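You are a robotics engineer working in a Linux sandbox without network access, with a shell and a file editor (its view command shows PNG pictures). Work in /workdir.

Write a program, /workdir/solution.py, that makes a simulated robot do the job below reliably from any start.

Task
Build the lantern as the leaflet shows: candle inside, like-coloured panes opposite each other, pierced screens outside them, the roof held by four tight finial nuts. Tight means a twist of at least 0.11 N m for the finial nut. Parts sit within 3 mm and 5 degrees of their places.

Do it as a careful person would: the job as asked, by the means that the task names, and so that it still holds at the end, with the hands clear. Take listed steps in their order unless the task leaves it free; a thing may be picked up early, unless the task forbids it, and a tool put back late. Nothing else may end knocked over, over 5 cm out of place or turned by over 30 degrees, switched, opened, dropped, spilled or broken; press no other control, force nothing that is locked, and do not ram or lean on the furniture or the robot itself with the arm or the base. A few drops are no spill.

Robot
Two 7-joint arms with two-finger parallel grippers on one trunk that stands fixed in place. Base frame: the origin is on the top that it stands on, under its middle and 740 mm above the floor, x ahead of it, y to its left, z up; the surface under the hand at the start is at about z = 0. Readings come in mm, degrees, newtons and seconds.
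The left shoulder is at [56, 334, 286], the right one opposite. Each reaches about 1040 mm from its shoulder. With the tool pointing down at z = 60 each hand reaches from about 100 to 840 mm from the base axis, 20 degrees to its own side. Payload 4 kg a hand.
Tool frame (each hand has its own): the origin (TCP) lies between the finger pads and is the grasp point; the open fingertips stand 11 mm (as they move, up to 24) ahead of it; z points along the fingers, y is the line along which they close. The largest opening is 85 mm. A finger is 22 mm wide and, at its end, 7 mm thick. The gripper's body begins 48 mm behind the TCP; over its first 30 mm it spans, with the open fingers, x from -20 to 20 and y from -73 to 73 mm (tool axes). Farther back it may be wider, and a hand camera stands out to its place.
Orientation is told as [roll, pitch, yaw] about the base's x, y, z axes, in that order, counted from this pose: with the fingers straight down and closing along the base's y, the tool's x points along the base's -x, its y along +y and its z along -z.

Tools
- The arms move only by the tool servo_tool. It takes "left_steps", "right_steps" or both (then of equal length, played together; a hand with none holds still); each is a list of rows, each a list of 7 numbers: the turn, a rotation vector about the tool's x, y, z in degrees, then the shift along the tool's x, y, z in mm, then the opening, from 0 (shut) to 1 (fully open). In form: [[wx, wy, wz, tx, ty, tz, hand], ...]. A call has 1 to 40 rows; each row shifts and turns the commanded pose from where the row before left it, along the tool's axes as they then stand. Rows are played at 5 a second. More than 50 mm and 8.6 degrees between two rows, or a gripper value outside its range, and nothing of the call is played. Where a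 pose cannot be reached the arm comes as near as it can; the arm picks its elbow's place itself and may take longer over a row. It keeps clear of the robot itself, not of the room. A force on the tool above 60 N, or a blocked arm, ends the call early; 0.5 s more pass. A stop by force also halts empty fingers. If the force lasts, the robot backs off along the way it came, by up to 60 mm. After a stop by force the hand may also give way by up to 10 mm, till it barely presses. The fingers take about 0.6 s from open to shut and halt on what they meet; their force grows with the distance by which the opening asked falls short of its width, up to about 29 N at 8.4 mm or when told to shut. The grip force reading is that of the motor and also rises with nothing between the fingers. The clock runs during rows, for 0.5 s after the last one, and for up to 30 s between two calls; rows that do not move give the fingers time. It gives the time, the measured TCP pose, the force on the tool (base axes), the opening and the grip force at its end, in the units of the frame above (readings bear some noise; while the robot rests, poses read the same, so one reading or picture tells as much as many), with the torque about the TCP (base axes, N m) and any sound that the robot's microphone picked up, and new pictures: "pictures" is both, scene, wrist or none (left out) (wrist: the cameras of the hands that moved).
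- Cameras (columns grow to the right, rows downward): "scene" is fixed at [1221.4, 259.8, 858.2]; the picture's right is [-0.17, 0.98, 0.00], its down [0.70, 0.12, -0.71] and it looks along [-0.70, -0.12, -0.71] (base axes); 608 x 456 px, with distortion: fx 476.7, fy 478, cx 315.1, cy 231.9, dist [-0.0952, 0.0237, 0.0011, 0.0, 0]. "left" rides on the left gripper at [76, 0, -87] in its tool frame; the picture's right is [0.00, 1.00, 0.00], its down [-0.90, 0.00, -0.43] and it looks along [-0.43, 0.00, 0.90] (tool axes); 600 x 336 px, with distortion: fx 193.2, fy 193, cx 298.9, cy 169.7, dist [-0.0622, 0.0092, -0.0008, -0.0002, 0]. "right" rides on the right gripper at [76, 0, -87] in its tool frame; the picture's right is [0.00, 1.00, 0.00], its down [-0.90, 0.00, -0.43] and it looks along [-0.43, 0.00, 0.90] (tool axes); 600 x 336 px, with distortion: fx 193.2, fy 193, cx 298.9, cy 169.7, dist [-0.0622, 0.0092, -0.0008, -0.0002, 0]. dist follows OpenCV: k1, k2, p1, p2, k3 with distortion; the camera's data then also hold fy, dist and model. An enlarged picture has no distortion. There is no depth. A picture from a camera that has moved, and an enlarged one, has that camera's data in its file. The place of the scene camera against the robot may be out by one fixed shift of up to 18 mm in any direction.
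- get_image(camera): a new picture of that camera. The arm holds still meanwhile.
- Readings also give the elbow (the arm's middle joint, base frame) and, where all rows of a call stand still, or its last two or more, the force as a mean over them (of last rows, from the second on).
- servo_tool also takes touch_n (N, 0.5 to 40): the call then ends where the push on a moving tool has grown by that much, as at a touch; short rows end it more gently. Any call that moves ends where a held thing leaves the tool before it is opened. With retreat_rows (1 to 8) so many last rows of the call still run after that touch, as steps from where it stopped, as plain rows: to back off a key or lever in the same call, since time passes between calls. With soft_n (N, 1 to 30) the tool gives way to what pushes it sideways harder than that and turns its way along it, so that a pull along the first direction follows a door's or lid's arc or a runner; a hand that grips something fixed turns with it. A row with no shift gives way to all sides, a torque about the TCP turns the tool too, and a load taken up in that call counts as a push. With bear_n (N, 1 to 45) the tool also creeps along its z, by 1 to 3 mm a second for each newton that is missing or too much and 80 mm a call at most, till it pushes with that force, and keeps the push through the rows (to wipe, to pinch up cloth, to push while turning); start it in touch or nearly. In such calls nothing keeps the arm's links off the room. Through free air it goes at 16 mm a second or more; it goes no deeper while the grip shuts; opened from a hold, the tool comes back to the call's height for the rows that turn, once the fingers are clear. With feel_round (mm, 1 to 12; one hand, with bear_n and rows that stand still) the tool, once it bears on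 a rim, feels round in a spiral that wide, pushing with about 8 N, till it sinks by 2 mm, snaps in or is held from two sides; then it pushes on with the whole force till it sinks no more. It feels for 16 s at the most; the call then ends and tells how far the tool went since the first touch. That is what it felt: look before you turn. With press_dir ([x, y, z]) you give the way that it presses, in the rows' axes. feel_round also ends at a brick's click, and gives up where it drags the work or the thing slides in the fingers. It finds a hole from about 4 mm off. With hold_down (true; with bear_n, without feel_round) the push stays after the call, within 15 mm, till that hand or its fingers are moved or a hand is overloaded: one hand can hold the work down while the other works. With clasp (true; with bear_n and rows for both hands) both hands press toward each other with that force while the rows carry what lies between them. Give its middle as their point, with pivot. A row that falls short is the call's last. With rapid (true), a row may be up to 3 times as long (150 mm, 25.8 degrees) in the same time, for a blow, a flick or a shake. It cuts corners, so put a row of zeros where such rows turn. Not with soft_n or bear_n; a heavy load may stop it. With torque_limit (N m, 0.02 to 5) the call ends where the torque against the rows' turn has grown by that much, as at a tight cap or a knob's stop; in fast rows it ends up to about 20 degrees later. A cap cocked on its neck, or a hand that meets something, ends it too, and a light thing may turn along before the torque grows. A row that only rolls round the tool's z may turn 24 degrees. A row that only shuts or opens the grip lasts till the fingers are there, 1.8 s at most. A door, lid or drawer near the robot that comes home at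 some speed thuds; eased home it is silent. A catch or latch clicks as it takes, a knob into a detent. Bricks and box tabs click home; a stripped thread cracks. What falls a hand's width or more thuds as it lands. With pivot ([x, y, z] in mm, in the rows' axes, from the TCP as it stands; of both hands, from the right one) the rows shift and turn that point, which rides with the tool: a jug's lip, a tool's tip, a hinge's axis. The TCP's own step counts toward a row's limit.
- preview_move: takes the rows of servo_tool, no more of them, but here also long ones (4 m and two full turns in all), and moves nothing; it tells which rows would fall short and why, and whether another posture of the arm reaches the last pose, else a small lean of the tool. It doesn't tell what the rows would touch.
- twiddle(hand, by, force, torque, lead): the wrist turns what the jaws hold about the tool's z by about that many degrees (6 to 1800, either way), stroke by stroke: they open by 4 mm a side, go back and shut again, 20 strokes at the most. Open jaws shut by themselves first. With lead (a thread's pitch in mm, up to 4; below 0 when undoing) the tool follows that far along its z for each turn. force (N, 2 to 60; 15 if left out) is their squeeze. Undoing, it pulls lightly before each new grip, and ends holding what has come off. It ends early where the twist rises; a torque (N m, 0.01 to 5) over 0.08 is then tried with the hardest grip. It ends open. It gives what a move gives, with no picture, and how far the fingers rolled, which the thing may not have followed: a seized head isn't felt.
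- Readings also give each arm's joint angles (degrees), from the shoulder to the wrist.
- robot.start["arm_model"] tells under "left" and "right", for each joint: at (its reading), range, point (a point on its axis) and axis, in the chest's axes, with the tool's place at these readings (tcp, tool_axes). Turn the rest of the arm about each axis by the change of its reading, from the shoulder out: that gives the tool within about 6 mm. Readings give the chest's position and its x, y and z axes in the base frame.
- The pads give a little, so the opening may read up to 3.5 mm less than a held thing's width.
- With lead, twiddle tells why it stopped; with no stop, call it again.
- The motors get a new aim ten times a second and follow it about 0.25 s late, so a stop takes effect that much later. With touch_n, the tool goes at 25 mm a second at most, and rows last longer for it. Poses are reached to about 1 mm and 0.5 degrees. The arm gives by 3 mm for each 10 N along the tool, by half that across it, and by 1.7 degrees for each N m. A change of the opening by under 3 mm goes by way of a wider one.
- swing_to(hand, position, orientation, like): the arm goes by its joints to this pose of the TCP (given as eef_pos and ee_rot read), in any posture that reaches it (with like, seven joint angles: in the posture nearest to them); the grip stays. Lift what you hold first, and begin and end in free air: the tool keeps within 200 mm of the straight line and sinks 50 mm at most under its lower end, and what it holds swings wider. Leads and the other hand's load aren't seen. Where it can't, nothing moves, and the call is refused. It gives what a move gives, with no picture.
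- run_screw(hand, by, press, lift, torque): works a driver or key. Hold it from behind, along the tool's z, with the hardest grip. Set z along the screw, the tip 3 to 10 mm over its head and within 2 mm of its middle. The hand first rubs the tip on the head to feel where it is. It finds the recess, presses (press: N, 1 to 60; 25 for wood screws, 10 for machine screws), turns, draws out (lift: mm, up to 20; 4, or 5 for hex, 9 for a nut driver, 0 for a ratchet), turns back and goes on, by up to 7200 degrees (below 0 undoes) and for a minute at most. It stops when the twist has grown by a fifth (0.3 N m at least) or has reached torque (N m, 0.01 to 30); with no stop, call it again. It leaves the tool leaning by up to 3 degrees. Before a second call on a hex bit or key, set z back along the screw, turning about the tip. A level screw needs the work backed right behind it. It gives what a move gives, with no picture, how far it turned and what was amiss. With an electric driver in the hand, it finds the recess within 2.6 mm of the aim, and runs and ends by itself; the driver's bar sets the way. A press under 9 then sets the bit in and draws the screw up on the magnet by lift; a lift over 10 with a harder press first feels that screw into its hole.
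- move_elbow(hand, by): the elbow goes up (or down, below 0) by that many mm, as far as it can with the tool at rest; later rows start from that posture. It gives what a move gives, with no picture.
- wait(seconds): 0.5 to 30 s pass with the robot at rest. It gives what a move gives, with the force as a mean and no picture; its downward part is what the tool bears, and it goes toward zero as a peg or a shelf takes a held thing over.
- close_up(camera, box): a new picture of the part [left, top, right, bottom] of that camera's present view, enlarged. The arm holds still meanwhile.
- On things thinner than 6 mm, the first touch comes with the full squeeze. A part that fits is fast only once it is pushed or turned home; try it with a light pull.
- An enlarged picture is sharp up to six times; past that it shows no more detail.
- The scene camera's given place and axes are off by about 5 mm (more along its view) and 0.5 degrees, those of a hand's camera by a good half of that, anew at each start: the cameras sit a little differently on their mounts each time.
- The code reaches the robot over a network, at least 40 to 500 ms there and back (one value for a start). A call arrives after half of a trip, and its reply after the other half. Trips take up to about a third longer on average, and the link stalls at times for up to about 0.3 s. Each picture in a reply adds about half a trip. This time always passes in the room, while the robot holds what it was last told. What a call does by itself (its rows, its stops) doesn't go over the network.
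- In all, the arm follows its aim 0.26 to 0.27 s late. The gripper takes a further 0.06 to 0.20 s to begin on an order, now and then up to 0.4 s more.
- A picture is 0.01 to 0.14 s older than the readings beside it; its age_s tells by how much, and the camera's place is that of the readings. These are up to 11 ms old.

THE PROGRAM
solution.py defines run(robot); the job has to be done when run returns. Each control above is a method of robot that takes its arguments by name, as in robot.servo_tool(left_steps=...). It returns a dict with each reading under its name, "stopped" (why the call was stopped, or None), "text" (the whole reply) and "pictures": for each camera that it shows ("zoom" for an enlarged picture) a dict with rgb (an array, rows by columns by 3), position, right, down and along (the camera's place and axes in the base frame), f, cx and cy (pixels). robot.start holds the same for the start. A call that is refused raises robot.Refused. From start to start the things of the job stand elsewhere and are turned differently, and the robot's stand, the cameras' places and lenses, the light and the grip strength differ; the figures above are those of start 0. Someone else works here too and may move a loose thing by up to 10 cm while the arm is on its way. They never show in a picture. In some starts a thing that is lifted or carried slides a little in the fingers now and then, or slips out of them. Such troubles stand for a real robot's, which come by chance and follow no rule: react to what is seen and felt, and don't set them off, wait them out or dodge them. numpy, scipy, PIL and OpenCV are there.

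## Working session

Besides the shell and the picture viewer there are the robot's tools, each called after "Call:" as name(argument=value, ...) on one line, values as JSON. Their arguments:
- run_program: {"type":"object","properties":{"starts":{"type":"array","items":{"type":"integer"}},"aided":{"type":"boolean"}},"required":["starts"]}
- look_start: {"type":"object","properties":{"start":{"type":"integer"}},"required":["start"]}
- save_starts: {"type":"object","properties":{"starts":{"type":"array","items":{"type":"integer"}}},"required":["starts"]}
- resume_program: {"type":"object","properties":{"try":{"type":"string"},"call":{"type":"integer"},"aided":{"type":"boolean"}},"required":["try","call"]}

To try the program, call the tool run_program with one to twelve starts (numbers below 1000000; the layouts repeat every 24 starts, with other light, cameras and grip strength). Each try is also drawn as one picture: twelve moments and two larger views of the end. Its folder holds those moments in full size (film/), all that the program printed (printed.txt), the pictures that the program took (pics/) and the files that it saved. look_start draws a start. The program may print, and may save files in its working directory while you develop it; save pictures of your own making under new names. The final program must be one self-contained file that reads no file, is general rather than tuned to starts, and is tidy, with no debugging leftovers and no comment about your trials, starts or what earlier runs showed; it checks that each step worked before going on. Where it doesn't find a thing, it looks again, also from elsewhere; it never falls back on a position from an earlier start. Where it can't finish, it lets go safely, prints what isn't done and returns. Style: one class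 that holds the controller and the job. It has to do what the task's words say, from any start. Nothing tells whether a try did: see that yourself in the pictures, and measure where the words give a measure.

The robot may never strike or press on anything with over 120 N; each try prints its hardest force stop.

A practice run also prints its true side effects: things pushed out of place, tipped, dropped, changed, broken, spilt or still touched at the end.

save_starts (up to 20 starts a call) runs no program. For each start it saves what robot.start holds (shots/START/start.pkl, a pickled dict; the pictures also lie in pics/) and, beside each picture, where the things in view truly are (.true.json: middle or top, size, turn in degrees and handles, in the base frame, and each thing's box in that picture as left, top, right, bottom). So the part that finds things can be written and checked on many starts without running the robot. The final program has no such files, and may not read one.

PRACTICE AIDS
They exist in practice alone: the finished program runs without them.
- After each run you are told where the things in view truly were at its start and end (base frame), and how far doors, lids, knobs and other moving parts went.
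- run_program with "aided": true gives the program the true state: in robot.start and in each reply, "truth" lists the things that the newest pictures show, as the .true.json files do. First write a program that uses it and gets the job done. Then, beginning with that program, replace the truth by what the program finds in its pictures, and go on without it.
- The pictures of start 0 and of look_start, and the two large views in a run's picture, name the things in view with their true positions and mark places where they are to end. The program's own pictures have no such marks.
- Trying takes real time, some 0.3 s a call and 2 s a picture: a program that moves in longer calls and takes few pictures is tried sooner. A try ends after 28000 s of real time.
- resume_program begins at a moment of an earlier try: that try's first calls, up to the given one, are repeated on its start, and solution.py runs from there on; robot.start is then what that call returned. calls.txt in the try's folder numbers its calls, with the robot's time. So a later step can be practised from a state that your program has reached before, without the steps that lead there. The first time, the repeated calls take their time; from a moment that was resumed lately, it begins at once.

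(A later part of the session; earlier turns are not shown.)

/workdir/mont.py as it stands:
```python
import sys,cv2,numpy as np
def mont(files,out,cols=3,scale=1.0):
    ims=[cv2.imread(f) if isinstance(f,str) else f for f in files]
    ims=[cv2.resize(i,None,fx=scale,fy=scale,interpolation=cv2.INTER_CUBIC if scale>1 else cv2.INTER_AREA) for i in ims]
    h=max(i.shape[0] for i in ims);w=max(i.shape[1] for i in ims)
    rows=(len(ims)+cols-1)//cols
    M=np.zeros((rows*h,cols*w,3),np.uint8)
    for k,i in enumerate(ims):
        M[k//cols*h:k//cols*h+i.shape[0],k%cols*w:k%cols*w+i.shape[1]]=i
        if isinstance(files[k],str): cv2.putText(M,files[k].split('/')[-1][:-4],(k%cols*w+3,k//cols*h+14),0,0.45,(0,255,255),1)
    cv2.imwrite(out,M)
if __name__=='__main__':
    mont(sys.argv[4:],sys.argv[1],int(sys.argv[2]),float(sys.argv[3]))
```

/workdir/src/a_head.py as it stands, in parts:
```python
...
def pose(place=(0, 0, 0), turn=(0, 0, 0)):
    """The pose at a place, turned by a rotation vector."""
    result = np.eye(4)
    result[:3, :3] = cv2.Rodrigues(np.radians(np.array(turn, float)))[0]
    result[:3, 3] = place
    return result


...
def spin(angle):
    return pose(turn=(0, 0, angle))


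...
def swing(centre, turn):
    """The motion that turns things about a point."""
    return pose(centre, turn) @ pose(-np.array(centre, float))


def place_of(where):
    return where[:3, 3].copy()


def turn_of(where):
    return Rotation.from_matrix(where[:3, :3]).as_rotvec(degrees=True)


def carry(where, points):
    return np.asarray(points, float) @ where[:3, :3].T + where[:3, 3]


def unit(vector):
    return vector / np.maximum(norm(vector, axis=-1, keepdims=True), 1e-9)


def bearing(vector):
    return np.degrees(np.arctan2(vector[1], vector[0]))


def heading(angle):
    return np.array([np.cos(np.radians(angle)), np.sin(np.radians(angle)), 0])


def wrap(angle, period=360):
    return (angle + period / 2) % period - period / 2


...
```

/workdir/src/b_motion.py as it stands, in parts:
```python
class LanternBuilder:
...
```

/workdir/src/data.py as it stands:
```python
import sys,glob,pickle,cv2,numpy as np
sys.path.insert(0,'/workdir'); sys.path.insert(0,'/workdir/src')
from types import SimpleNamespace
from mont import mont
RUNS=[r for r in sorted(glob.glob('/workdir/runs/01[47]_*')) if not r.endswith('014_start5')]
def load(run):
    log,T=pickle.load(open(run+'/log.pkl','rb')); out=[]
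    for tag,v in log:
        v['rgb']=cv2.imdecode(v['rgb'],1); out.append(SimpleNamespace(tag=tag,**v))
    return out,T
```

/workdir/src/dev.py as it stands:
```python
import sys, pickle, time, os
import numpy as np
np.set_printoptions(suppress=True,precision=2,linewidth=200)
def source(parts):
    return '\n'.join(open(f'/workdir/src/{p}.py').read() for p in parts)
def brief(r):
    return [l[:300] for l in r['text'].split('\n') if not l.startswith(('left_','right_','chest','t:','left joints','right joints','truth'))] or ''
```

View /workdir/pics/m.png

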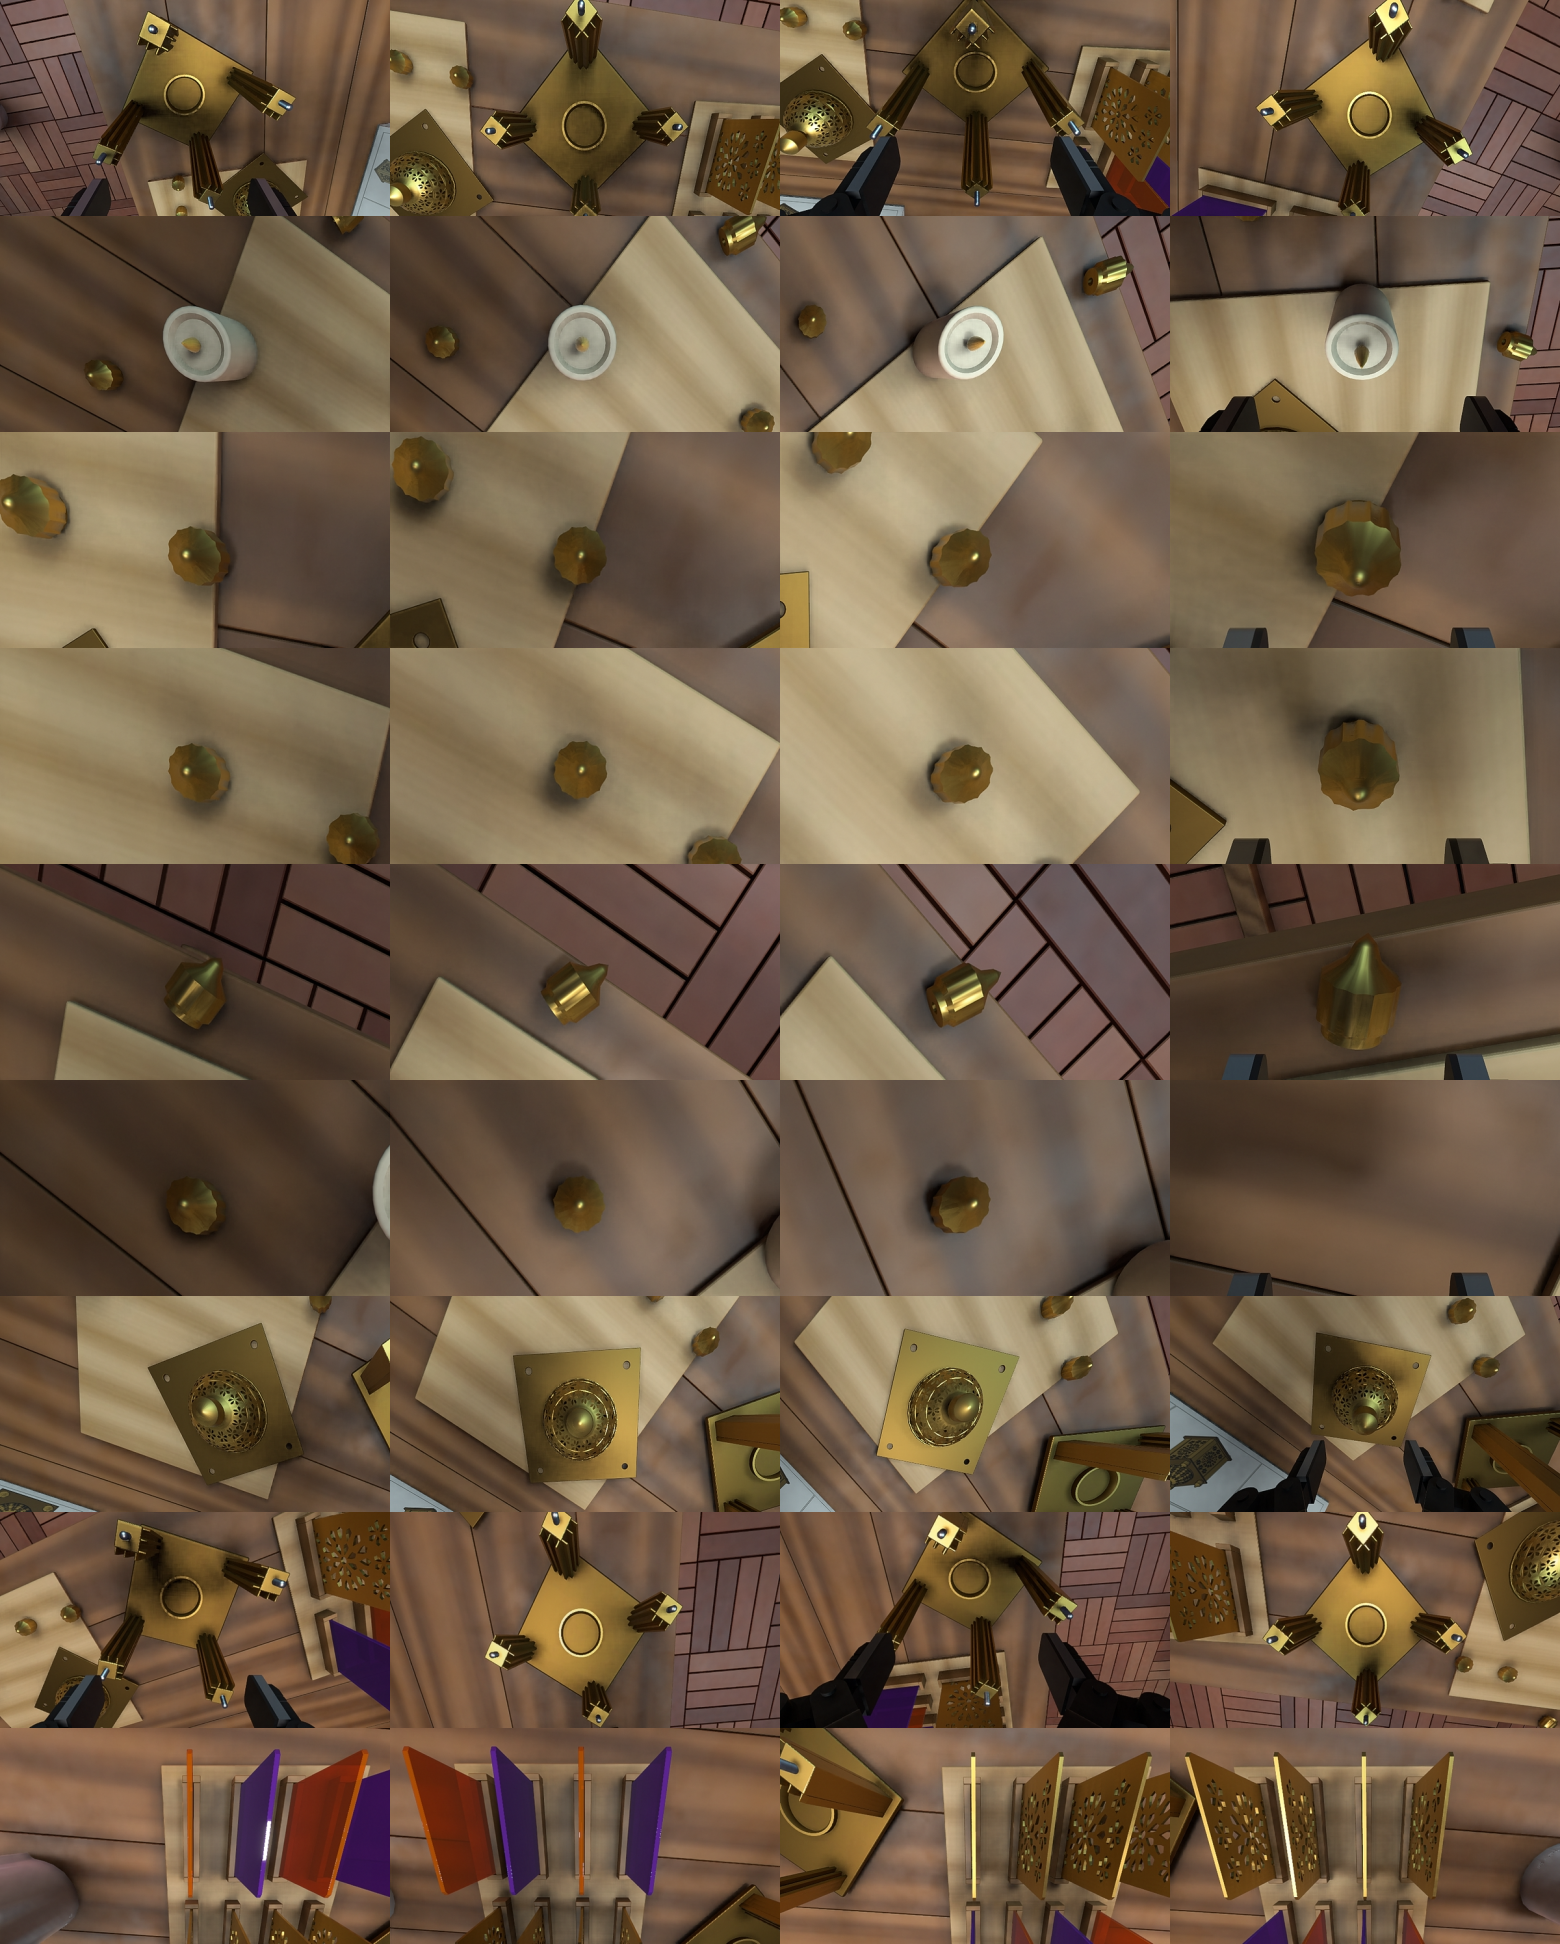

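```bash
cd /workdir && python3 - <<'E'
import pickle,numpy as np,json,glob
np.set_printoptions(suppress=True,precision=2,linewidth=200)
print(pickle.load(open('geo1.pkl','rb')))
for s in range(24):
    T={}
    for f in glob.glob(f'shots/{s}/pics/*.true.json'):
        d=json.load(open(f))
        d=d if isinstance(d,list) else d.get('things',d)
        for t in d: T[(t['name'],tuple(t['centre']))]=t
    T=list(T.values())
    L=[t for t in T if 'leaflet' in t['name']][0]
    a=np.radians(L['yaw']);R=np.array([[np.cos(a),np.sin(a)],[-np.sin(a),np.cos(a)]])
    f=lambda t:(R@(np.array(t['centre'][:2])-L['centre'][:2])).round().astype(int).tolist()
    g=lambda n:[t for t in T if n in t['name']]
    sh=np.array([56,334])
    d=lambda t:int(np.linalg.norm(np.array(t['centre'][:2])-sh))
    print(s,'cand',f(g('candle')[0]),d(g('candle')[0]),g('candle')[0]['tilt'],'roof',f([t for t in T if t['name']=='lantern roof'][0]),'frame',f(g('frame')[0]),'nuts',[(f(t),d(t)) for t in g('nut') if f(t)[1]>-260 or d(t)>740],'sh',(R@(sh-L['centre'][:2])).round())
E
```

```text
[372.64 146.71 -16.7   -0.38   0.47  -3.07   0.07   0.19   0.    54.02   8.14 145.96  16.95  28.23  25.07  26.92  -7.     0.62   7.22   5.   145.18]Traceback (most recent call last):
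  File "<stdin>", line 11, in <module>
IndexError: list index out of range
```

```bash
cd /workdir && cat tab.py; ls shots/3 shots/3/pics; head -c 600 shots/3/pics/*scene.true.json
```

```text
import json,pickle
for s in range(24):
    T={}
    d=json.load(open(f'shots/{s}/pics/000_scene.true.json'))
    st=pickle.load(open(f'shots/{s}/start.pkl','rb'))
    print('---',s,st['left_eef_pos'],st['right_eef_pos'],st['pictures']['scene']['position'],st['pictures']['scene']['f'],st['pictures']['left']['f'], st['chest position'])
    for t in d['things']:
        if 'screen' in t['name'] or 'pane' in t['name']:
            T.setdefault('s',[]).append((t['name'][:2],int(t['centre'][0]),int(t['centre'][1])))
            continue
        print('  ',t['name'],t['centre'],t['size'],t['yaw'],t['tilt'],t['foot_top_z'], [k for k in t if k not in('name','centre','size','yaw','tilt','foot_top_z','box')])
    print('  ',T)
shots/3:
pics
start.pkl

shots/3/pics:
000_left.json
000_left.png
000_left.true.json
000_right.json
000_right.png
000_right.true.json
000_scene.json
000_scene.png
000_scene.true.json
{"time_s": 0.0, "things": [{"name": "lantern frame", "centre": [503.0, -29.0, 80.0], "size": [140.0, 140.0, 160.0], "yaw": -153.0, "tilt": 0, "foot_top_z": [0.0, 160.0], "box": [220, 216, 301, 315]}, {"name": "pierced screen", "centre": [266.0, -231.0, 70.0], "size": [90.0, 2.0, 124.0], "yaw": -45.0, "tilt": 1, "foot_top_z": [8.0, 132.0], "box": [168, 170, 202, 216]}, {"name": "pierced screen", "centre": [303.0, -194.0, 70.0], "size": [90.0, 2.0, 124.0], "yaw": -45.0, "tilt": 1, "foot_top_z": [8.0, 132.0], "box": [180, 180, 214, 227]}, {"name": "pierced screen", "centre": [340.0, -158.0, 70.0]
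```

```bash
cd /workdir && python3 - <<'E'
import pickle,numpy as np,json,glob
for s in range(24):
    T=json.load(open(f'shots/{s}/pics/000_scene.true.json'))['things']
    g=lambda n:[t for t in T if n in t['name']]
    if not g('leaflet'): print(s,'none');continue
    L=g('leaflet')[0]
    a=np.radians(L['yaw']);R=np.array([[np.cos(a),np.sin(a)],[-np.sin(a),np.cos(a)]])
    f=lambda t:(R@(np.array(t['centre'][:2])-L['centre'][:2])).round().astype(int).tolist()
    sh=np.array([56,334])
    d=lambda t:int(np.linalg.norm(np.array(t['centre'][:2])-sh))
    print(s,'cand',f(g('candle')[0]),d(g('candle')[0]),g('candle')[0]['tilt'],'roof',f([t for t in T if t['name']=='lantern roof'][0]),'frame',f(g('frame')[0]),'nuts',[(f(t),d(t)) for t in g('nut') if f(t)[1]>-260 or d(t)>720],'sh',(R@(sh-L['centre'][:2])).round())
E
```

```text
0 none
1 none
2 cand [122, -208] 642 90 roof [-95, -281] frame [-311, -234] nuts [([18, -502], 758)] sh [-441.  101.]
3 none
4 none
5 none
6 none
7 cand [118, -212] 649 90 roof [-120, -232] frame [-341, -339] nuts [] sh [-424.  147.]
8 cand [118, -270] 673 90 roof [-104, -222] frame [-324, -284] nuts [] sh [-386.  176.]
9 none
10 none
11 none
12 cand [183, -168] 644 0 roof [-45, -275] frame [-299, -238] nuts [([157, -410], 734)] sh [-431.   29.]
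13 cand [6, -253] 644 0 roof [-178, -226] frame [-406, -120] nuts [([-218, -443], 734)] sh [-361.  277.]
14 none
15 cand [96, -246] 678 0 roof [-144, -241] frame [-356, -204] nuts [([41, -437], 782)] sh [-417.  198.]
16 cand [-1, -250] 627 0 roof [-146, -236] frame [-368, -163] nuts [] sh [-432.  206.]
17 none
18 none
19 none
20 none
21 none
22 none
23 none
```

```bash
cd /workdir && cat > src/a2_parts.py <<'E'


def lattice(*axes):
    return np.stack(np.meshgrid(*axes, indexing="ij"), -1).reshape(-1, len(axes)).astype(float)


def span(reach, step):
    """Even steps from -reach to reach."""
    return np.linspace(-reach, reach, 2 * round(reach / step) + 1)


def oblong(x, y, z):
    return np.array([(x, y, z), (-x, y, z), (-x, -y, z), (x, -y, z)], float)


def circle(radius, z, count=24):
    return np.array([radius * heading(360 * i / count) + z * UP for i in range(count)])


def dashes(corners, step):
    """Cuts a closed polygon into short pieces, each given by its two ends."""
    ring = np.concatenate([corners, corners[:1]])
    run = np.r_[0, np.cumsum(norm(np.diff(ring, axis=0), axis=1))]
    marks = np.arange(step / 2, run[-1], step)[:, None] + (-0.2, 0.2)
    return np.stack([np.interp(marks, run, column) for column in ring.T], -1)


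def shape(size, edges=(), body=(), colour=None):
    """A part as the cameras see it: edges of upward faces, and a convex body's corners."""
    return SimpleNamespace(size=np.array(size, float), colour=colour,
                           edges=np.concatenate([np.zeros((0, 2, 3)), *edges]),
                           body=np.concatenate([np.zeros((0, 3)), *body]))


# The parts.
FLOOR, POST_TOP, STUD_TOP, PLATE = 18, 146, 160, 3
POSTS = oblong(54, 54, 0)
SHAPES = {
    "frame": shape((140, 140, STUD_TOP), [
        dashes(oblong(70, 70, FLOOR), 14), dashes(circle(28.2, 27), 10), dashes(circle(25, 27), 10),
        *[dashes(oblong(8.1, 8.1, POST_TOP) + post, 2.7) for post in POSTS]]),
    "roof": shape((138, 138, 80), [
        dashes(oblong(69, 69, PLATE), 6), *[dashes(circle(3.7, PLATE) + post, 2) for post in POSTS]]),
    "candle": shape((44, 44, 86), [dashes(circle(17, 69), 5)], [circle(22, 0), circle(22, 69)]),
    "nut": shape((22, 22, 30), body=[circle(*ring) for ring in (
        (8.5, 0), (10.8, 4.5), (10.8, 17), (0.5, 29))], colour="brass"),
    "pane": shape((90, 3, 124), [dashes(oblong(45, 1.5, 124), 3)]),
    "screen": shape((90, 2, 124), [dashes(oblong(45, 1, 124), 3)]),
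}
CELL, CORNER, CELLS = 4, np.array([-100, -500]), (280, 330)
E
cat > src/c_vision.py <<'E'

    # ---- Reading pictures ----

    def project(self, view, points):
        seen = carry(inv(view.tool @ self.mount[view.hand]), points)
        return seen[..., :2] / np.maximum(seen[..., 2:], 1) * view.focus + view.middle

    def eye(self, view):
        return place_of(view.tool @ self.mount[view.hand])

    @staticmethod
    def tint(view, colour=None):
        """How much each pixel is of a colour, from 0 to 1; without one, its log brightness."""
        rgb = cv2.GaussianBlur(view.rgb.astype(np.float32), (0, 0), 0.8)
        if colour is None:
            return np.log(rgb + 20)
        red, green, blue = np.log(rgb + 4).transpose(2, 0, 1)
        warm, yellow = red - green, green - blue
        excess = {
            "brass": np.minimum(yellow - 0.6 * warm - 0.36, 0.65 - warm),
            "white": np.minimum(np.minimum(0.09 - warm, 0.2 - yellow), blue - 4.4),
            "orange": np.minimum(warm - 0.68, yellow),
            "purple": -0.3 - yellow,
        }[colour]
        return np.clip(0.5 + excess / 0.16, 0, 1)

    def plan(self, views, colour, height):
        """A map of a level: at each cell, the share of the views that show a colour there."""
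        corners = lattice((0, 1), (0, 1)) * 50 + 100
        total, count = np.zeros(CELLS), np.full(CELLS, 0.3)
        for view in views:
            camera = inv(view.tool @ self.mount[view.hand])[:3]
            lens = np.array([[view.focus, 0, view.middle[0]], [0, view.focus, view.middle[1]], [0, 0, 1]])
            level = np.array([[0, CELL, CORNER[0]], [CELL, 0, CORNER[1]], [0, 0, height], [0, 0, 1]])
            warp = lens @ camera @ level
            tint = self.tint(view, colour)
            shown, seen = (cv2.warpPerspective(image, warp, CELLS[::-1], flags=cv2.WARP_INVERSE_MAP)
                           for image in (tint, np.ones_like(tint)))
            ahead = (np.indices(CELLS).transpose(1, 2, 0)[..., ::-1] @ warp[2, :2] + warp[2, 2]) > 50
            total += shown * ahead
            count += seen * ahead
        return total / count

    def outline(self, view, kind, where):
        """Points on the edges that a part shows (in its own axes), and the normals to them in the picture."""
        part = SHAPES[kind]
        pieces = part.edges[part.edges[:, 0, 2] < carry(inv(where), self.eye(view))[2]]
        if len(part.body):
            corners = self.project(view, carry(where, part.body)).astype(np.float32)
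            hull = cv2.convexHull(corners, returnPoints=False).ravel()
            pieces = np.concatenate([pieces, dashes(part.body[hull], part.size[0] / 12)])
        ends = self.project(view, carry(where, pieces))
        inside = ((ends > 3) & (ends < np.array(view.rgb.shape[1::-1]) - 4)).all((1, 2))
        ends, pieces = ends[inside], pieces[inside]
        return pieces.mean(1), unit(ends[:, 1] - ends[:, 0])[:, ::-1] * (1, -1)

    def gauge(self, view, kind, where):
        """Pixels to the mm at a part."""
        seen = carry(inv(view.tool @ self.mount[view.hand]) @ where, UP * SHAPES[kind].size[2] * 0.7)
        return view.focus / max(seen[2], 50)

    @staticmethod
    def contrast(image, pixels, normals):
        """The step in a picture across rows of points; in a tint, only a step down counts."""
        inner, outer = (cv2.remap(image, (pixels + way * normals).astype(np.float32), None,
                                  cv2.INTER_LINEAR, borderMode=cv2.BORDER_REPLICATE) for way in (-1, 1))
        return norm(inner - outer, axis=-1) if image.ndim == 3 else np.maximum(inner - outer, 0)

    def search(self, views, kind, poses, shifts, step):
        """Of some poses, each moved by some shifts, the one whose edges the pictures show best."""
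        scores = np.zeros((len(poses), len(shifts)))
        for view in views:
            reach = max(1, 0.6 * step * self.gauge(view, kind, poses[0]))
            image = cv2.GaussianBlur(self.tint(view, SHAPES[kind].colour), (0, 0), 0.6 * reach)
            for score, where in zip(scores, poses):
                points, normals = self.outline(view, kind, where)
                if len(points):
                    pixels = self.project(view, carry(where, points) + shifts[:, None])
                    score += np.tanh(2 * self.contrast(image, pixels, normals * reach)).sum(1) / (len(points) + 5)
        best, nudge = np.unravel_index(scores.argmax(), scores.shape)
        return pose(shifts[nudge]) @ poses[best]

    def trace(self, view, kind, where, reach):
        """Where the picture has a part's edges, up to so many mm from where they are expected."""
        points, normals = self.outline(view, kind, where)
        if not len(points):
            return points, normals, normals, 0
        gauge = self.gauge(view, kind, where)
        offsets = np.linspace(-1, 1, 41) * (reach * gauge + 0.5)
        pixels = self.project(view, carry(where, points)) + offsets[:, None, None] * normals
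        steps = self.contrast(self.tint(view, SHAPES[kind].colour), pixels, normals * max(0.8, 0.25 * gauge))
        best = steps.argmax(0)
        found = (steps.max(0) > 0.1) & (best > 0) & (best < 40)
        return points[found], normals[found] / gauge, pixels[best, range(len(best))][found], len(points)

    def fit(self, views, kind, where, free, calibrate=False, reaches=(2.5, 1.5, 1, 0.8)):
        """Fits a part's pose to the edges in the pictures, and with calibrate the camera's
        mount too. free names the shifts (0 to 2) and turns (3 to 5) that it may take."""
        hand, free = views[0].hand, list(free) + list(range(6, 12)) * calibrate
        for reach in reaches:
            traces = [self.trace(view, kind, where, reach) for view in views]
            centre, mount = carry(where, UP * SHAPES[kind].size[2] / 2), self.mount[hand]

            def moved(values):
                change = np.zeros(12)
                change[free] = values
                self.mount[hand] = mount @ pose(change[6:9], change[9:])
                return pose(change[:3]) @ swing(centre, change[3:6]) @ where

            def misses(values):
                trial = moved(values)
                return np.concatenate([0.05 * values] + [
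                    ((self.project(view, carry(trial, points)) - pixels) * normals).sum(1)
                    for view, (points, normals, pixels, _) in zip(views, traces)])

            where = moved(least_squares(misses, np.zeros(len(free)), loss="cauchy", f_scale=reach / 4,
                                        xtol=1e-3, ftol=1e-4).x)
        return where

    def match(self, view, kind, where):
        """The share of a part's edges that a picture shows where a pose puts them."""
        points, normals, pixels, count = self.trace(view, kind, where, 2)
        misses = ((self.project(view, carry(where, points)) - pixels) * normals).sum(1)
        return (np.abs(misses) < 0.7).sum() / (count + 5)
E
cat > /tmp/t1.py <<'E'
import sys; sys.path.insert(0,'/workdir/src')
from data import *
from dev import *
exec(source(['a_head','a2_parts','b_motion','c_vision']))
def mk():
    b=LanternBuilder.__new__(LanternBuilder); b.mount={h:MOUNT for h in SIDE}; return b
if __name__=='__main__':
  for run in RUNS[1:8:3]:
    V,T=load(run); b=mk(); S=[v for v in V if v.tag=='survey']
    t=time.time()
    M=[b.plan(S,c,z) for c,z in (('brass',16),('brass',140),('brass',70),('white',0),('white',25),('white',73),('orange',90),('purple',90))]
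    print(time.time()-t)
    globals().setdefault('A',[]).extend([cv2.cvtColor((m*255).astype(np.uint8)[::-1,::-1].copy(),cv2.COLOR_GRAY2BGR) for m in M])
  mont(A,'/workdir/pics/m.png',4,1.1)
E
python3 /tmp/t1.py
```

```text
1.822610855102539
1.422825813293457
1.428511142730713
```

View /workdir/pics/m.png

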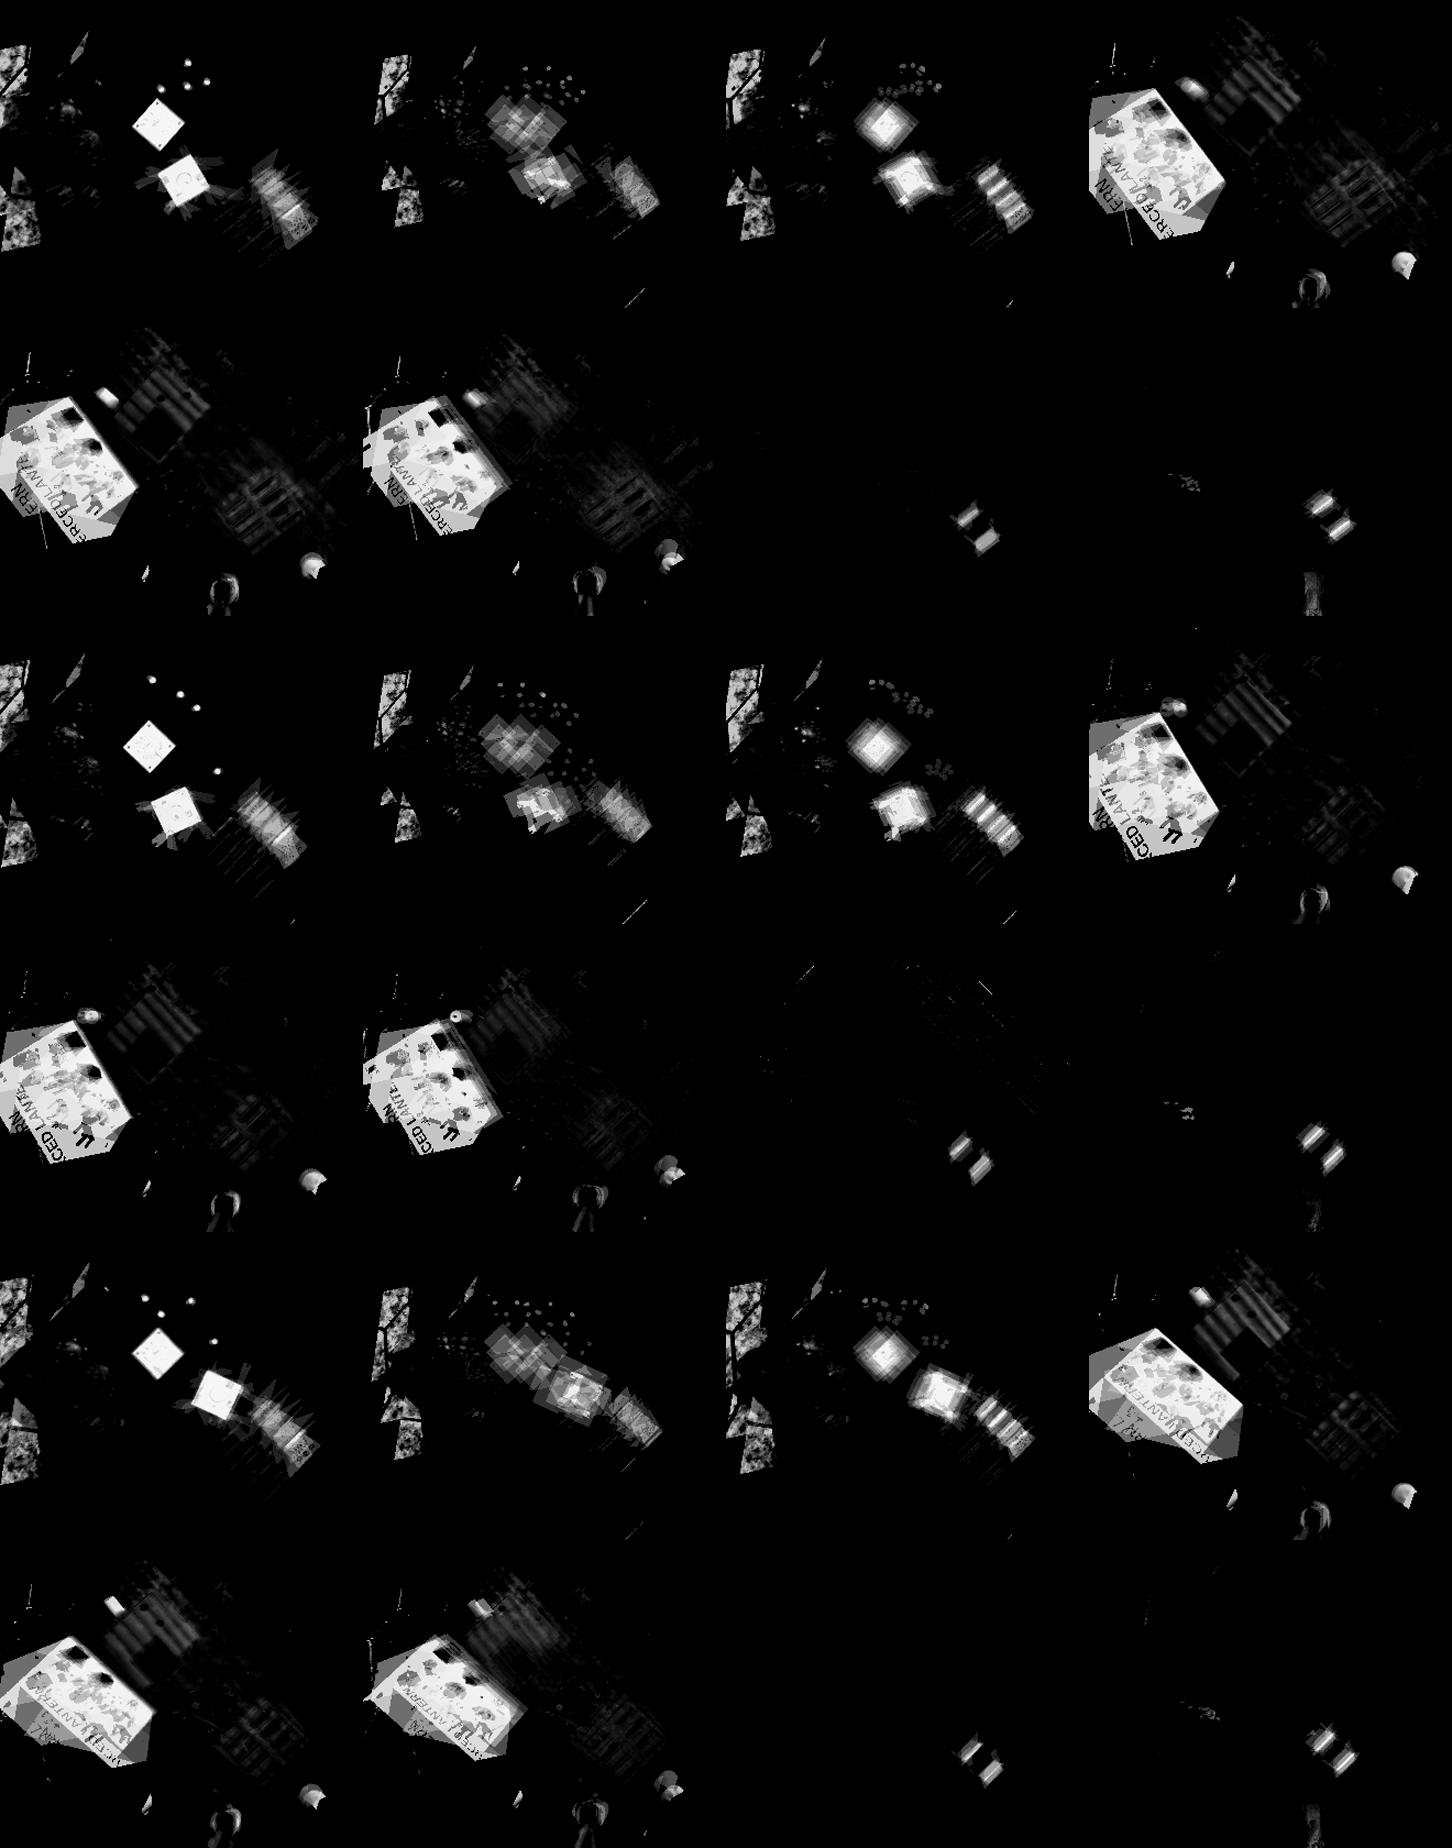

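```bash
cd /workdir && python3 - <<'E'
s=open('src/c_vision.py').read()
a=s.index('    @staticmethod\n    def tint'); b=s.index('    def outline')
s=s[:a]+'''    @staticmethod
    def tint(view, colour=None):
        """How much each pixel is of a colour, from 0 to 1; without one, its log brightness."""
        if not hasattr(view, "tints"):
            rgb = cv2.GaussianBlur(view.rgb.astype(np.float32), (0, 0), 0.8)
            red, green, blue = np.log(rgb + 4).transpose(2, 0, 1)
            warm, yellow = red - green, green - blue
            excess = {"brass": np.minimum(yellow - 0.6 * warm - 0.36, 0.65 - warm),
                      "white": np.minimum(np.minimum(0.09 - warm, 0.2 - yellow), blue - 4.4),
                      "orange": np.minimum(warm - 0.68, yellow),
                      "purple": -0.3 - yellow}
            view.tints = {name: np.clip(0.5 + value / 0.16, 0, 1) for name, value in excess.items()}
            view.tints["glass"] = view.tints["orange"] + view.tints["purple"]
            view.tints[None] = np.log(rgb + 20)
        return view.tints[colour]

    def share(self, views, colour, points):
        """At each point, the share of the views that show a colour there."""
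        total, count = 0, 0.6
        for view in views:
            tint = self.tint(view, colour)
            pixels = self.project(view, points).astype(np.float32)
            shown, seen = (cv2.remap(image, pixels, None, cv2.INTER_LINEAR)
                           for image in (tint, np.ones_like(tint)))
            total, count = total + shown, count + seen
        return total / count

    def spot(self, views, signs, yaws, free):
        """The free place and the turn on the table at which some signs are shown best.
        A sign is a colour, points at one height, and a weight for or against."""
        maps = [self.share(views, colour, TABLE + UP * points[0, 2]) for colour, points, _ in signs]
        best, where = -1, None
        for yaw in yaws:
            score = free - 1.0
            for shares, (_, points, weight) in zip(maps, signs):
                for step in (carry(spin(yaw), points)[:, :2] / CELL).round().astype(int):
                    score += np.roll(shares, -step, (0, 1)) * (weight / len(points))
            if score.max() > best:
                best, where = score.max(), pose(TABLE.reshape(-1, 3)[score.argmax()]) @ spin(yaw)
        return best, where

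'''+s[b:]
open('src/c_vision.py','w').write(s)
s=open('src/a2_parts.py').read()
a=s.index('CELL, CORNER')
s=s[:a]+'''SLOTS = lattice(span(78, 52), (65, -65), (8,))

# What tells each thing in a survey of the table.
CELL = 4
TABLE = lattice(np.arange(-40, 1000, CELL), np.arange(-440, 720, CELL), (0,)).reshape(260, 290, 3)
SQUARE = [("brass", dashes(oblong(60, 60, 15), 30)[:, 0], 1), ("brass", dashes(oblong(80, 80, 15), 30)[:, 0], -1)]
SIGNS = {
    "frame": (SQUARE + [("brass", POSTS + 138 * UP, 1)], range(0, 90, 4)),
    "roof": (SQUARE + [("brass", POSTS + 138 * UP, -0.3)], range(0, 90, 4)),
    "rack": ([("glass", lattice(span(78, 52), (30, 65, 100), (100,)), 1),
              ("glass", lattice(span(104, 52), (30, 65, 100), (100,)), -0.5),
              ("glass", lattice(span(78, 52), (10, 120), (100,)), -0.3),
              ("brass", lattice(span(78, 52), (-30, -65, -100), (100,)), 0.5)], range(0, 360, 3)),
    "candle": ([("white", circle(12, 74, 6), 1), ("white", circle(45, 74, 12), -1)], [0]),
    "lying candle": ([("white", lattice(span(24, 12), (-8, 8), (30,)), 1),
                      ("white", dashes(oblong(52, 36, 30), 22)[:, 0], -1)], range(0, 180, 15)),
    "nut": ([("brass", circle(4, 17, 4), 1), ("brass", circle(25, 17, 12), -1)], [0]),
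}
'''
open('src/a2_parts.py','w').write(s)
E
cat > /tmp/t2.py <<'E'
exec(open('/tmp/t1.py').read().split("if __name__")[0])
from scipy import ndimage
for run in RUNS:
    V,T=load(run); b=mk(); S=[v for v in V if v.tag=='survey' and v.hand=='left']
    g=lambda n:[t for t in T if n in t['name'] and ('board' in n)==('board' in t['name'])]
    t0=time.time()
    m=ndimage.binary_opening(ndimage.binary_closing(b.share(S,'white',TABLE)>.45,iterations=1),iterations=2); L,n=ndimage.label(m)
    leaf=L==np.bincount(L[m]).argmax()
    hull=cv2.convexHull(np.argwhere(leaf)[:,::-1].astype(np.int32)); leaf=cv2.fillConvexPoly(np.zeros(leaf.shape,np.uint8),hull,1)>0
    free=~ndimage.binary_dilation(leaf,iterations=5)
    print(run,'leaf',leaf.sum())
    for k,n,r in (('rack','sheet board',150),('frame','frame',85),('roof','lantern roof',85),('candle','candle',0),('lying candle','candle',30),*[('nut','nut',20)]*6):
        sc,w=b.spot(S,*SIGNS[k],free)
        free&=norm(TABLE-place_of(w),axis=-1)>r
        t=min(g(n),key=lambda t:norm(np.array(t['centre'][:2])-w[:2,3]))
        print('   ',k,round(sc,2),w[:2,3]-t['centre'][:2],round(wrap(bearing(w[:,0])-t['yaw'],90)),t['tilt'],end=';')
    print(time.time()-t0)
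E
python3 /tmp/t2.py
```

```text
/workdir/runs/014_start1 leaf 9700
    rack 0.83 [-3. -6.] 0 0;    frame 1.61 [ 2. -2.] 0 0;    roof 0.83 [-4.  3.] -1 0;    candle 0.74 [-7.  4.] -26 0;    lying candle 0.66 [ 5. -4.] -41 0;    nut 0.92 [3. 0.] -16 0;    nut 0.91 [0. 5.] 44 0;    nut 0.87 [-5.  9.] -35 126;    nut 0.8 [-3. -1.] -36 0;    nut 0.55 [-41.  20.] -16 0;    nut 0.54 [-52.  -7.] 44 0;5.031264781951904
/workdir/runs/014_start2 leaf 9035
    rack 0.88 [-2. -3.] -1 0;    frame 1.52 [ 3. -1.] -3 0;    roof 0.84 [2. 3.] -1 0;    candle 0.61 [ -4. -10.] 42 90;    lying candle 0.84 [ 4. -6.] -3 90;    nut 0.91 [3. 7.] 35 0;    nut 0.89 [4. 4.] -7 0;    nut 0.87 [2. 3.] 27 0;    nut 0.86 [-1.  4.] 12 0;    nut 0.57 [-37.  23.] 35 0;    nut 0.56 [-129.  103.] 35 0;4.864657163619995
/workdir/runs/014_start6 leaf 7916
    rack 0.84 [-6. -7.] -1 0;    frame 1.55 [3. 1.] 1 0;    roof 0.84 [ 2. -4.] 2 0;    candle 0.59 [-12. -15.] -40 90;    lying candle 0.82 [  4. -11.] 5 90;    nut 0.91 [-1. -1.] -44 0;    nut 0.89 [3. 4.] -13 0;    nut 0.89 [-1.  5.] -43 0;    nut 0.83 [-3. -2.] -4 0;    nut 0.59 [-149.  115.] -44 0;    nut 0.59 [ 27. 107.] -44 0;5.152097463607788
/workdir/runs/017_start11 leaf 9157
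    rack 0.87 [-1. -1.] -1 0;    frame 1.62 [3. 8.] -1 0;    roof 0.83 [-5. -1.] 2 0;    candle 0.61 [-10.   3.] -22 0;    lying candle 0.53 [-586. -629.] -7 0;    nut 0.91 [-8.  1.] 37 0;    nut 0.88 [-3.  4.] 18 0;    nut 0.87 [-6.  8.] 22 126;    nut 0.81 [-7.  3.] -4 0;    nut 0.5 [-231.   44.] 18 0;    nut 0.49 [-124.    5.] 37 0;5.082625389099121
/workdir/runs/017_start12 leaf 8730
    rack 0.88 [-2. -5.] -2 0;    frame 1.51 [5. 3.] -1 0;    roof 0.86 [-4.  0.] 2 0;    candle 0.66 [-4. -5.] -3 0;    lying candle 0.65 [ 4. -1.] -3 0;    nut 0.93 [-2.  6.] -8 0;    nut 0.91 [-2.  3.] -44 0;    nut 0.9 [-3.  2.] 4 0;    nut 0.84 [-3.  0.] -1 0;    nut 0.56 [-243.  100.] -1 0;    nut 0.54 [-107.  118.] 4 0;4.948929071426392
/workdir/runs/017_start13 leaf 6714
    rack 0.86 [ 2. -3.] 3 0;    frame 1.56 [-1. -4.] 1 0;    roof 0.82 [-2. -4.] -3 0;    candle 0.71 [ 0. -6.] 4 0;    lying candle 0.67 [-72. 250.] -41 0;    nut 0.91 [ 2. -3.] 27 0;    nut 0.89 [-1. -1.] 12 0;    nut 0.89 [1. 1.] -25 0;    nut 0.85 [-7.  2.] -39 88;    nut 0.56 [-81.  91.] 12 0;    nut 0.51 [-157.  191.] 12 0;5.112297296524048
/workdir/runs/017_start19 leaf 8360
    rack 0.86 [-1. -2.] -1 0;    frame 1.58 [-2. 10.] -4 0;    roof 0.84 [-3.  1.] -2 0;    candle 0.76 [-3.  5.] 12 0;    lying candle 0.56 [-631. -599.] 27 0;    nut 0.91 [-5.  7.] -16 0;    nut 0.91 [-4.  5.] 39 0;    nut 0.89 [-3.  2.] -19 0;    nut 0.86 [-2.  4.] -15 88;    nut 0.59 [-119.  -94.] -19 0;    nut 0.57 [-160.  165.] 39 0;5.091709613800049
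/workdir/runs/017_start22 leaf 9333
    rack 0.88 [ 5. 10.] 3 0;    frame 1.56 [-1.  3.] -5 0;    roof 0.82 [-6.  3.] 0 0;    candle 0.57 [-640. -710.] -38 90;    lying candle 0.79 [-4. -6.] 7 90;    nut 0.9 [-3.  3.] -3 0;    nut 0.87 [-2.  4.] 31 0;    nut 0.85 [-1.  8.] 26 0;    nut 0.84 [-1.  5.] -3 0;    nut 0.55 [-225.   80.] 26 0;    nut 0.52 [-117.   28.] 26 0;4.916815996170044
/workdir/runs/017_start5 leaf 6811
    rack 0.82 [ 2. -2.] -2 0;    frame 1.66 [6. 7.] 0 0;    roof 0.83 [-2.  0.] -1 0;    candle 0.74 [-3. -4.] -22 0;    lying candle 0.64 [ 5. -4.] -37 0;    nut 0.93 [-6.  2.] -38 0;    nut 0.88 [-2.  2.] -29 0;    nut 0.85 [7. 5.] 43 88;    nut 0.85 [-4. -4.] 36 0;    nut 0.49 [-173.   13.] 43 88;    nut 0.48 [-433. -351.] 43 88;4.99547266960144
```

```bash
cd /workdir && cat > /tmp/t3.py <<'E'
exec(open('/tmp/t1.py').read().split("if __name__")[0])
def draw(b,v,kind,w):
    im=v.rgb[:,:,::-1].copy(); p,n=b.outline(v,kind,w)
    for u in b.project(v,carry(w,p)): cv2.circle(im,(int(u[0]*16),int(u[1]*16)),14,(0,255,0),-1,cv2.LINE_AA,4)
    return im
def calib(b,V,T,say=True):
    F={}
    for h in SIDE:
        W=[v for v in V if v.tag=='frame' and v.hand==h]
        if not W: continue
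        t=W[0].target
        w=pose(np.array(t['centre'])*(1-UP)+np.r_[np.random.uniform(-8,8,2),0])@spin(t['yaw']+np.random.uniform(-4,4)); t0=time.time()
        w=b.search(W,'frame',[w@spin(a) for a in span(7,1.75)],lattice(span(15,2.5),span(15,2.5),(0,)),3)
        w=b.fit(W,'frame',w,(0,1,5),True,(5,4,2.5,1.5,1,.8)); F[h]=w
        e=inv(MOUNT)@b.mount[h]
        if say: print(h,w[:2,3]-t['centre'][:2],round(wrap(bearing(w[:,0])-t['yaw'],90),2),'mount',place_of(e),turn_of(e),np.array([b.match(v,'frame',w) for v in W]),
          'single',np.array([(inv(w)@b.fit([v],'frame',w,(0,1,5)))[:2,3] for v in W]).ravel(),round(time.time()-t0,1))
    return F
if __name__=='__main__':
  ims=[]
  for run in RUNS:
    V,T=load(run); b=mk(); print(run)
    F=calib(b,V,T)
    ims+=[draw(b,v,'frame',F[v.hand]) for v in V if v.tag=='frame'][:4] if len(ims)<8 else []
  mont(ims,'/workdir/pics/m.png',2,1.3)
E
python3 /tmp/t3.py
```

```text
/workdir/runs/014_start1
left [-0.16 -0.39] -0.0 mount [-1.19 -1.07  1.57] [ 0.01 -0.04  0.69] [0.65 0.63 0.61 0.61] single [-0.05 -0.01 -0.03  0.    0.08  0.02  0.03 -0.  ] 0.7
right [-0.3  -0.39] 0.11 mount [ 0.82  0.21 -3.49] [-0.07  0.25  0.01] [0.66 0.64 0.61 0.66] single [-0.02 -0.16 -0.04 -0.03 -0.06  0.12  0.07  0.06] 0.8
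/workdir/runs/014_start2
left [-0.55 -0.16] -0.01 mount [ 4.62 -2.77  4.05] [-0.28  0.23 -0.09] [0.66 0.6  0.61 0.66] single [ 0.09  0.07 -0.   -0.02  0.02 -0.14 -0.07  0.26] 0.8
right [-0.27 -0.26] -0.04 mount [ 3.06 -0.94  1.34] [-0.05  0.26 -0.04] [0.69 0.63 0.56 0.65] single [-0.01 -0.02 -0.03  0.02  0.02  0.04  0.01 -0.  ] 0.7
/workdir/runs/014_start6
left [0.01 0.17] 0.34 mount [-0.02 -0.64  4.02] [-0.04  0.17 -0.2 ] [0.71 0.59 0.61 0.58] single [-0.05 -0.06 -0.    0.05 -0.1  -0.04  0.09  0.  ] 0.7
right [0.08 0.22] 0.24 mount [-0.58  1.36  1.47] [ 0.23  0.29 -0.05] [0.66 0.63 0.56 0.63] single [-0.02  0.01  0.11  0.01 -0.12 -0.34 -0.03  0.01] 0.7
/workdir/runs/017_start11
left [0.29 0.17] 0.2 mount [ 1.63 -2.15 -6.7 ] [ 0.02 -0.03  0.11] [0.63 0.64 0.61 0.63] single [ 0.02  0.12  0.05 -0.05  0.07  0.03 -0.09  0.  ] 0.8
right [0.54 0.15] 0.25 mount [1.31 1.11 2.13] [-0.03 -0.1  -0.06] [0.64 0.64 0.58 0.65] single [ 0.03 -0.11 -0.07  0.05 -0.18 -0.08  0.11  0.06] 0.8
/workdir/runs/017_start12
left [0.21 0.13] -0.35 mount [ 1.64 -0.33 -1.78] [ 0.15  0.24 -0.03] [0.68 0.6  0.59 0.67] single [-0.06  0.05  0.12 -0.06 -0.06  0.27  0.   -0.07] 0.7
right [0.42 0.21] -0.5 mount [-3.39  1.84 -1.71] [-0.04 -0.03 -0.03] [0.69 0.6  0.56 0.66] single [-0.01  0.07  0.01 -0.06  0.11  0.23 -0.05 -0.01] 0.8
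/workdir/runs/017_start13
left [-0.36  0.22] -0.18 mount [-2.12  3.22  1.13] [ 0.34 -0.11  0.04] [0.62 0.62 0.6  0.62] single [ 0.01  0.07 -0.03 -0.05  0.15 -0.06 -0.12 -0.  ] 0.8
right [-0.32  0.22] -0.28 mount [ 2.05 -0.92  0.44] [ 0.01 -0.22  0.38] [0.66 0.65 0.58 0.64] single [ 0.01 -0.04 -0.   -0.02 -0.04  0.15  0.    0.04] 0.8
/workdir/runs/017_start19
left [0.6  0.29] 0.35 mount [-0.04 -4.39 -1.83] [-0.07  0.44 -0.05] [0.65 0.65 0.67 0.65] single [ 0.03  0.14 -0.03 -0.12  0.17 -0.02 -0.14  0.03] 0.8
right [0.46 0.26] 0.46 mount [ 2.29  3.52 -6.11] [ 0.1   0.33 -0.2 ] [0.6  0.64 0.57 0.63] single [-0.07 -0.1  -0.    0.03 -0.13  0.04  0.08 -0.01] 0.7
/workdir/runs/017_start22
left [0.32 0.32] -0.13 mount [ 4.18  0.08 -4.41] [ 0.   -0.07 -0.09] [0.58 0.65 0.61 0.62] single [ 0.01  0.16  0.08  0.03  0.02 -0.24 -0.03 -0.01] 0.9
right [0.4  0.27] 0.03 mount [-2.39 -1.9  -5.  ] [0.35 0.27 0.01] [0.61 0.63 0.55 0.63] single [ 0.04  0.1  -0.01 -0.08 -0.04 -0.06 -0.04  0.05] 0.8
/workdir/runs/017_start5
left [0.19 0.57] 0.13 mount [ 0.63  0.81 -5.51] [-0.05  0.    0.03] [0.67 0.64 0.54 0.61] single [ 0.08  0.17  0.02 -0.03  0.14 -0.11 -0.07 -0.04] 0.8
```

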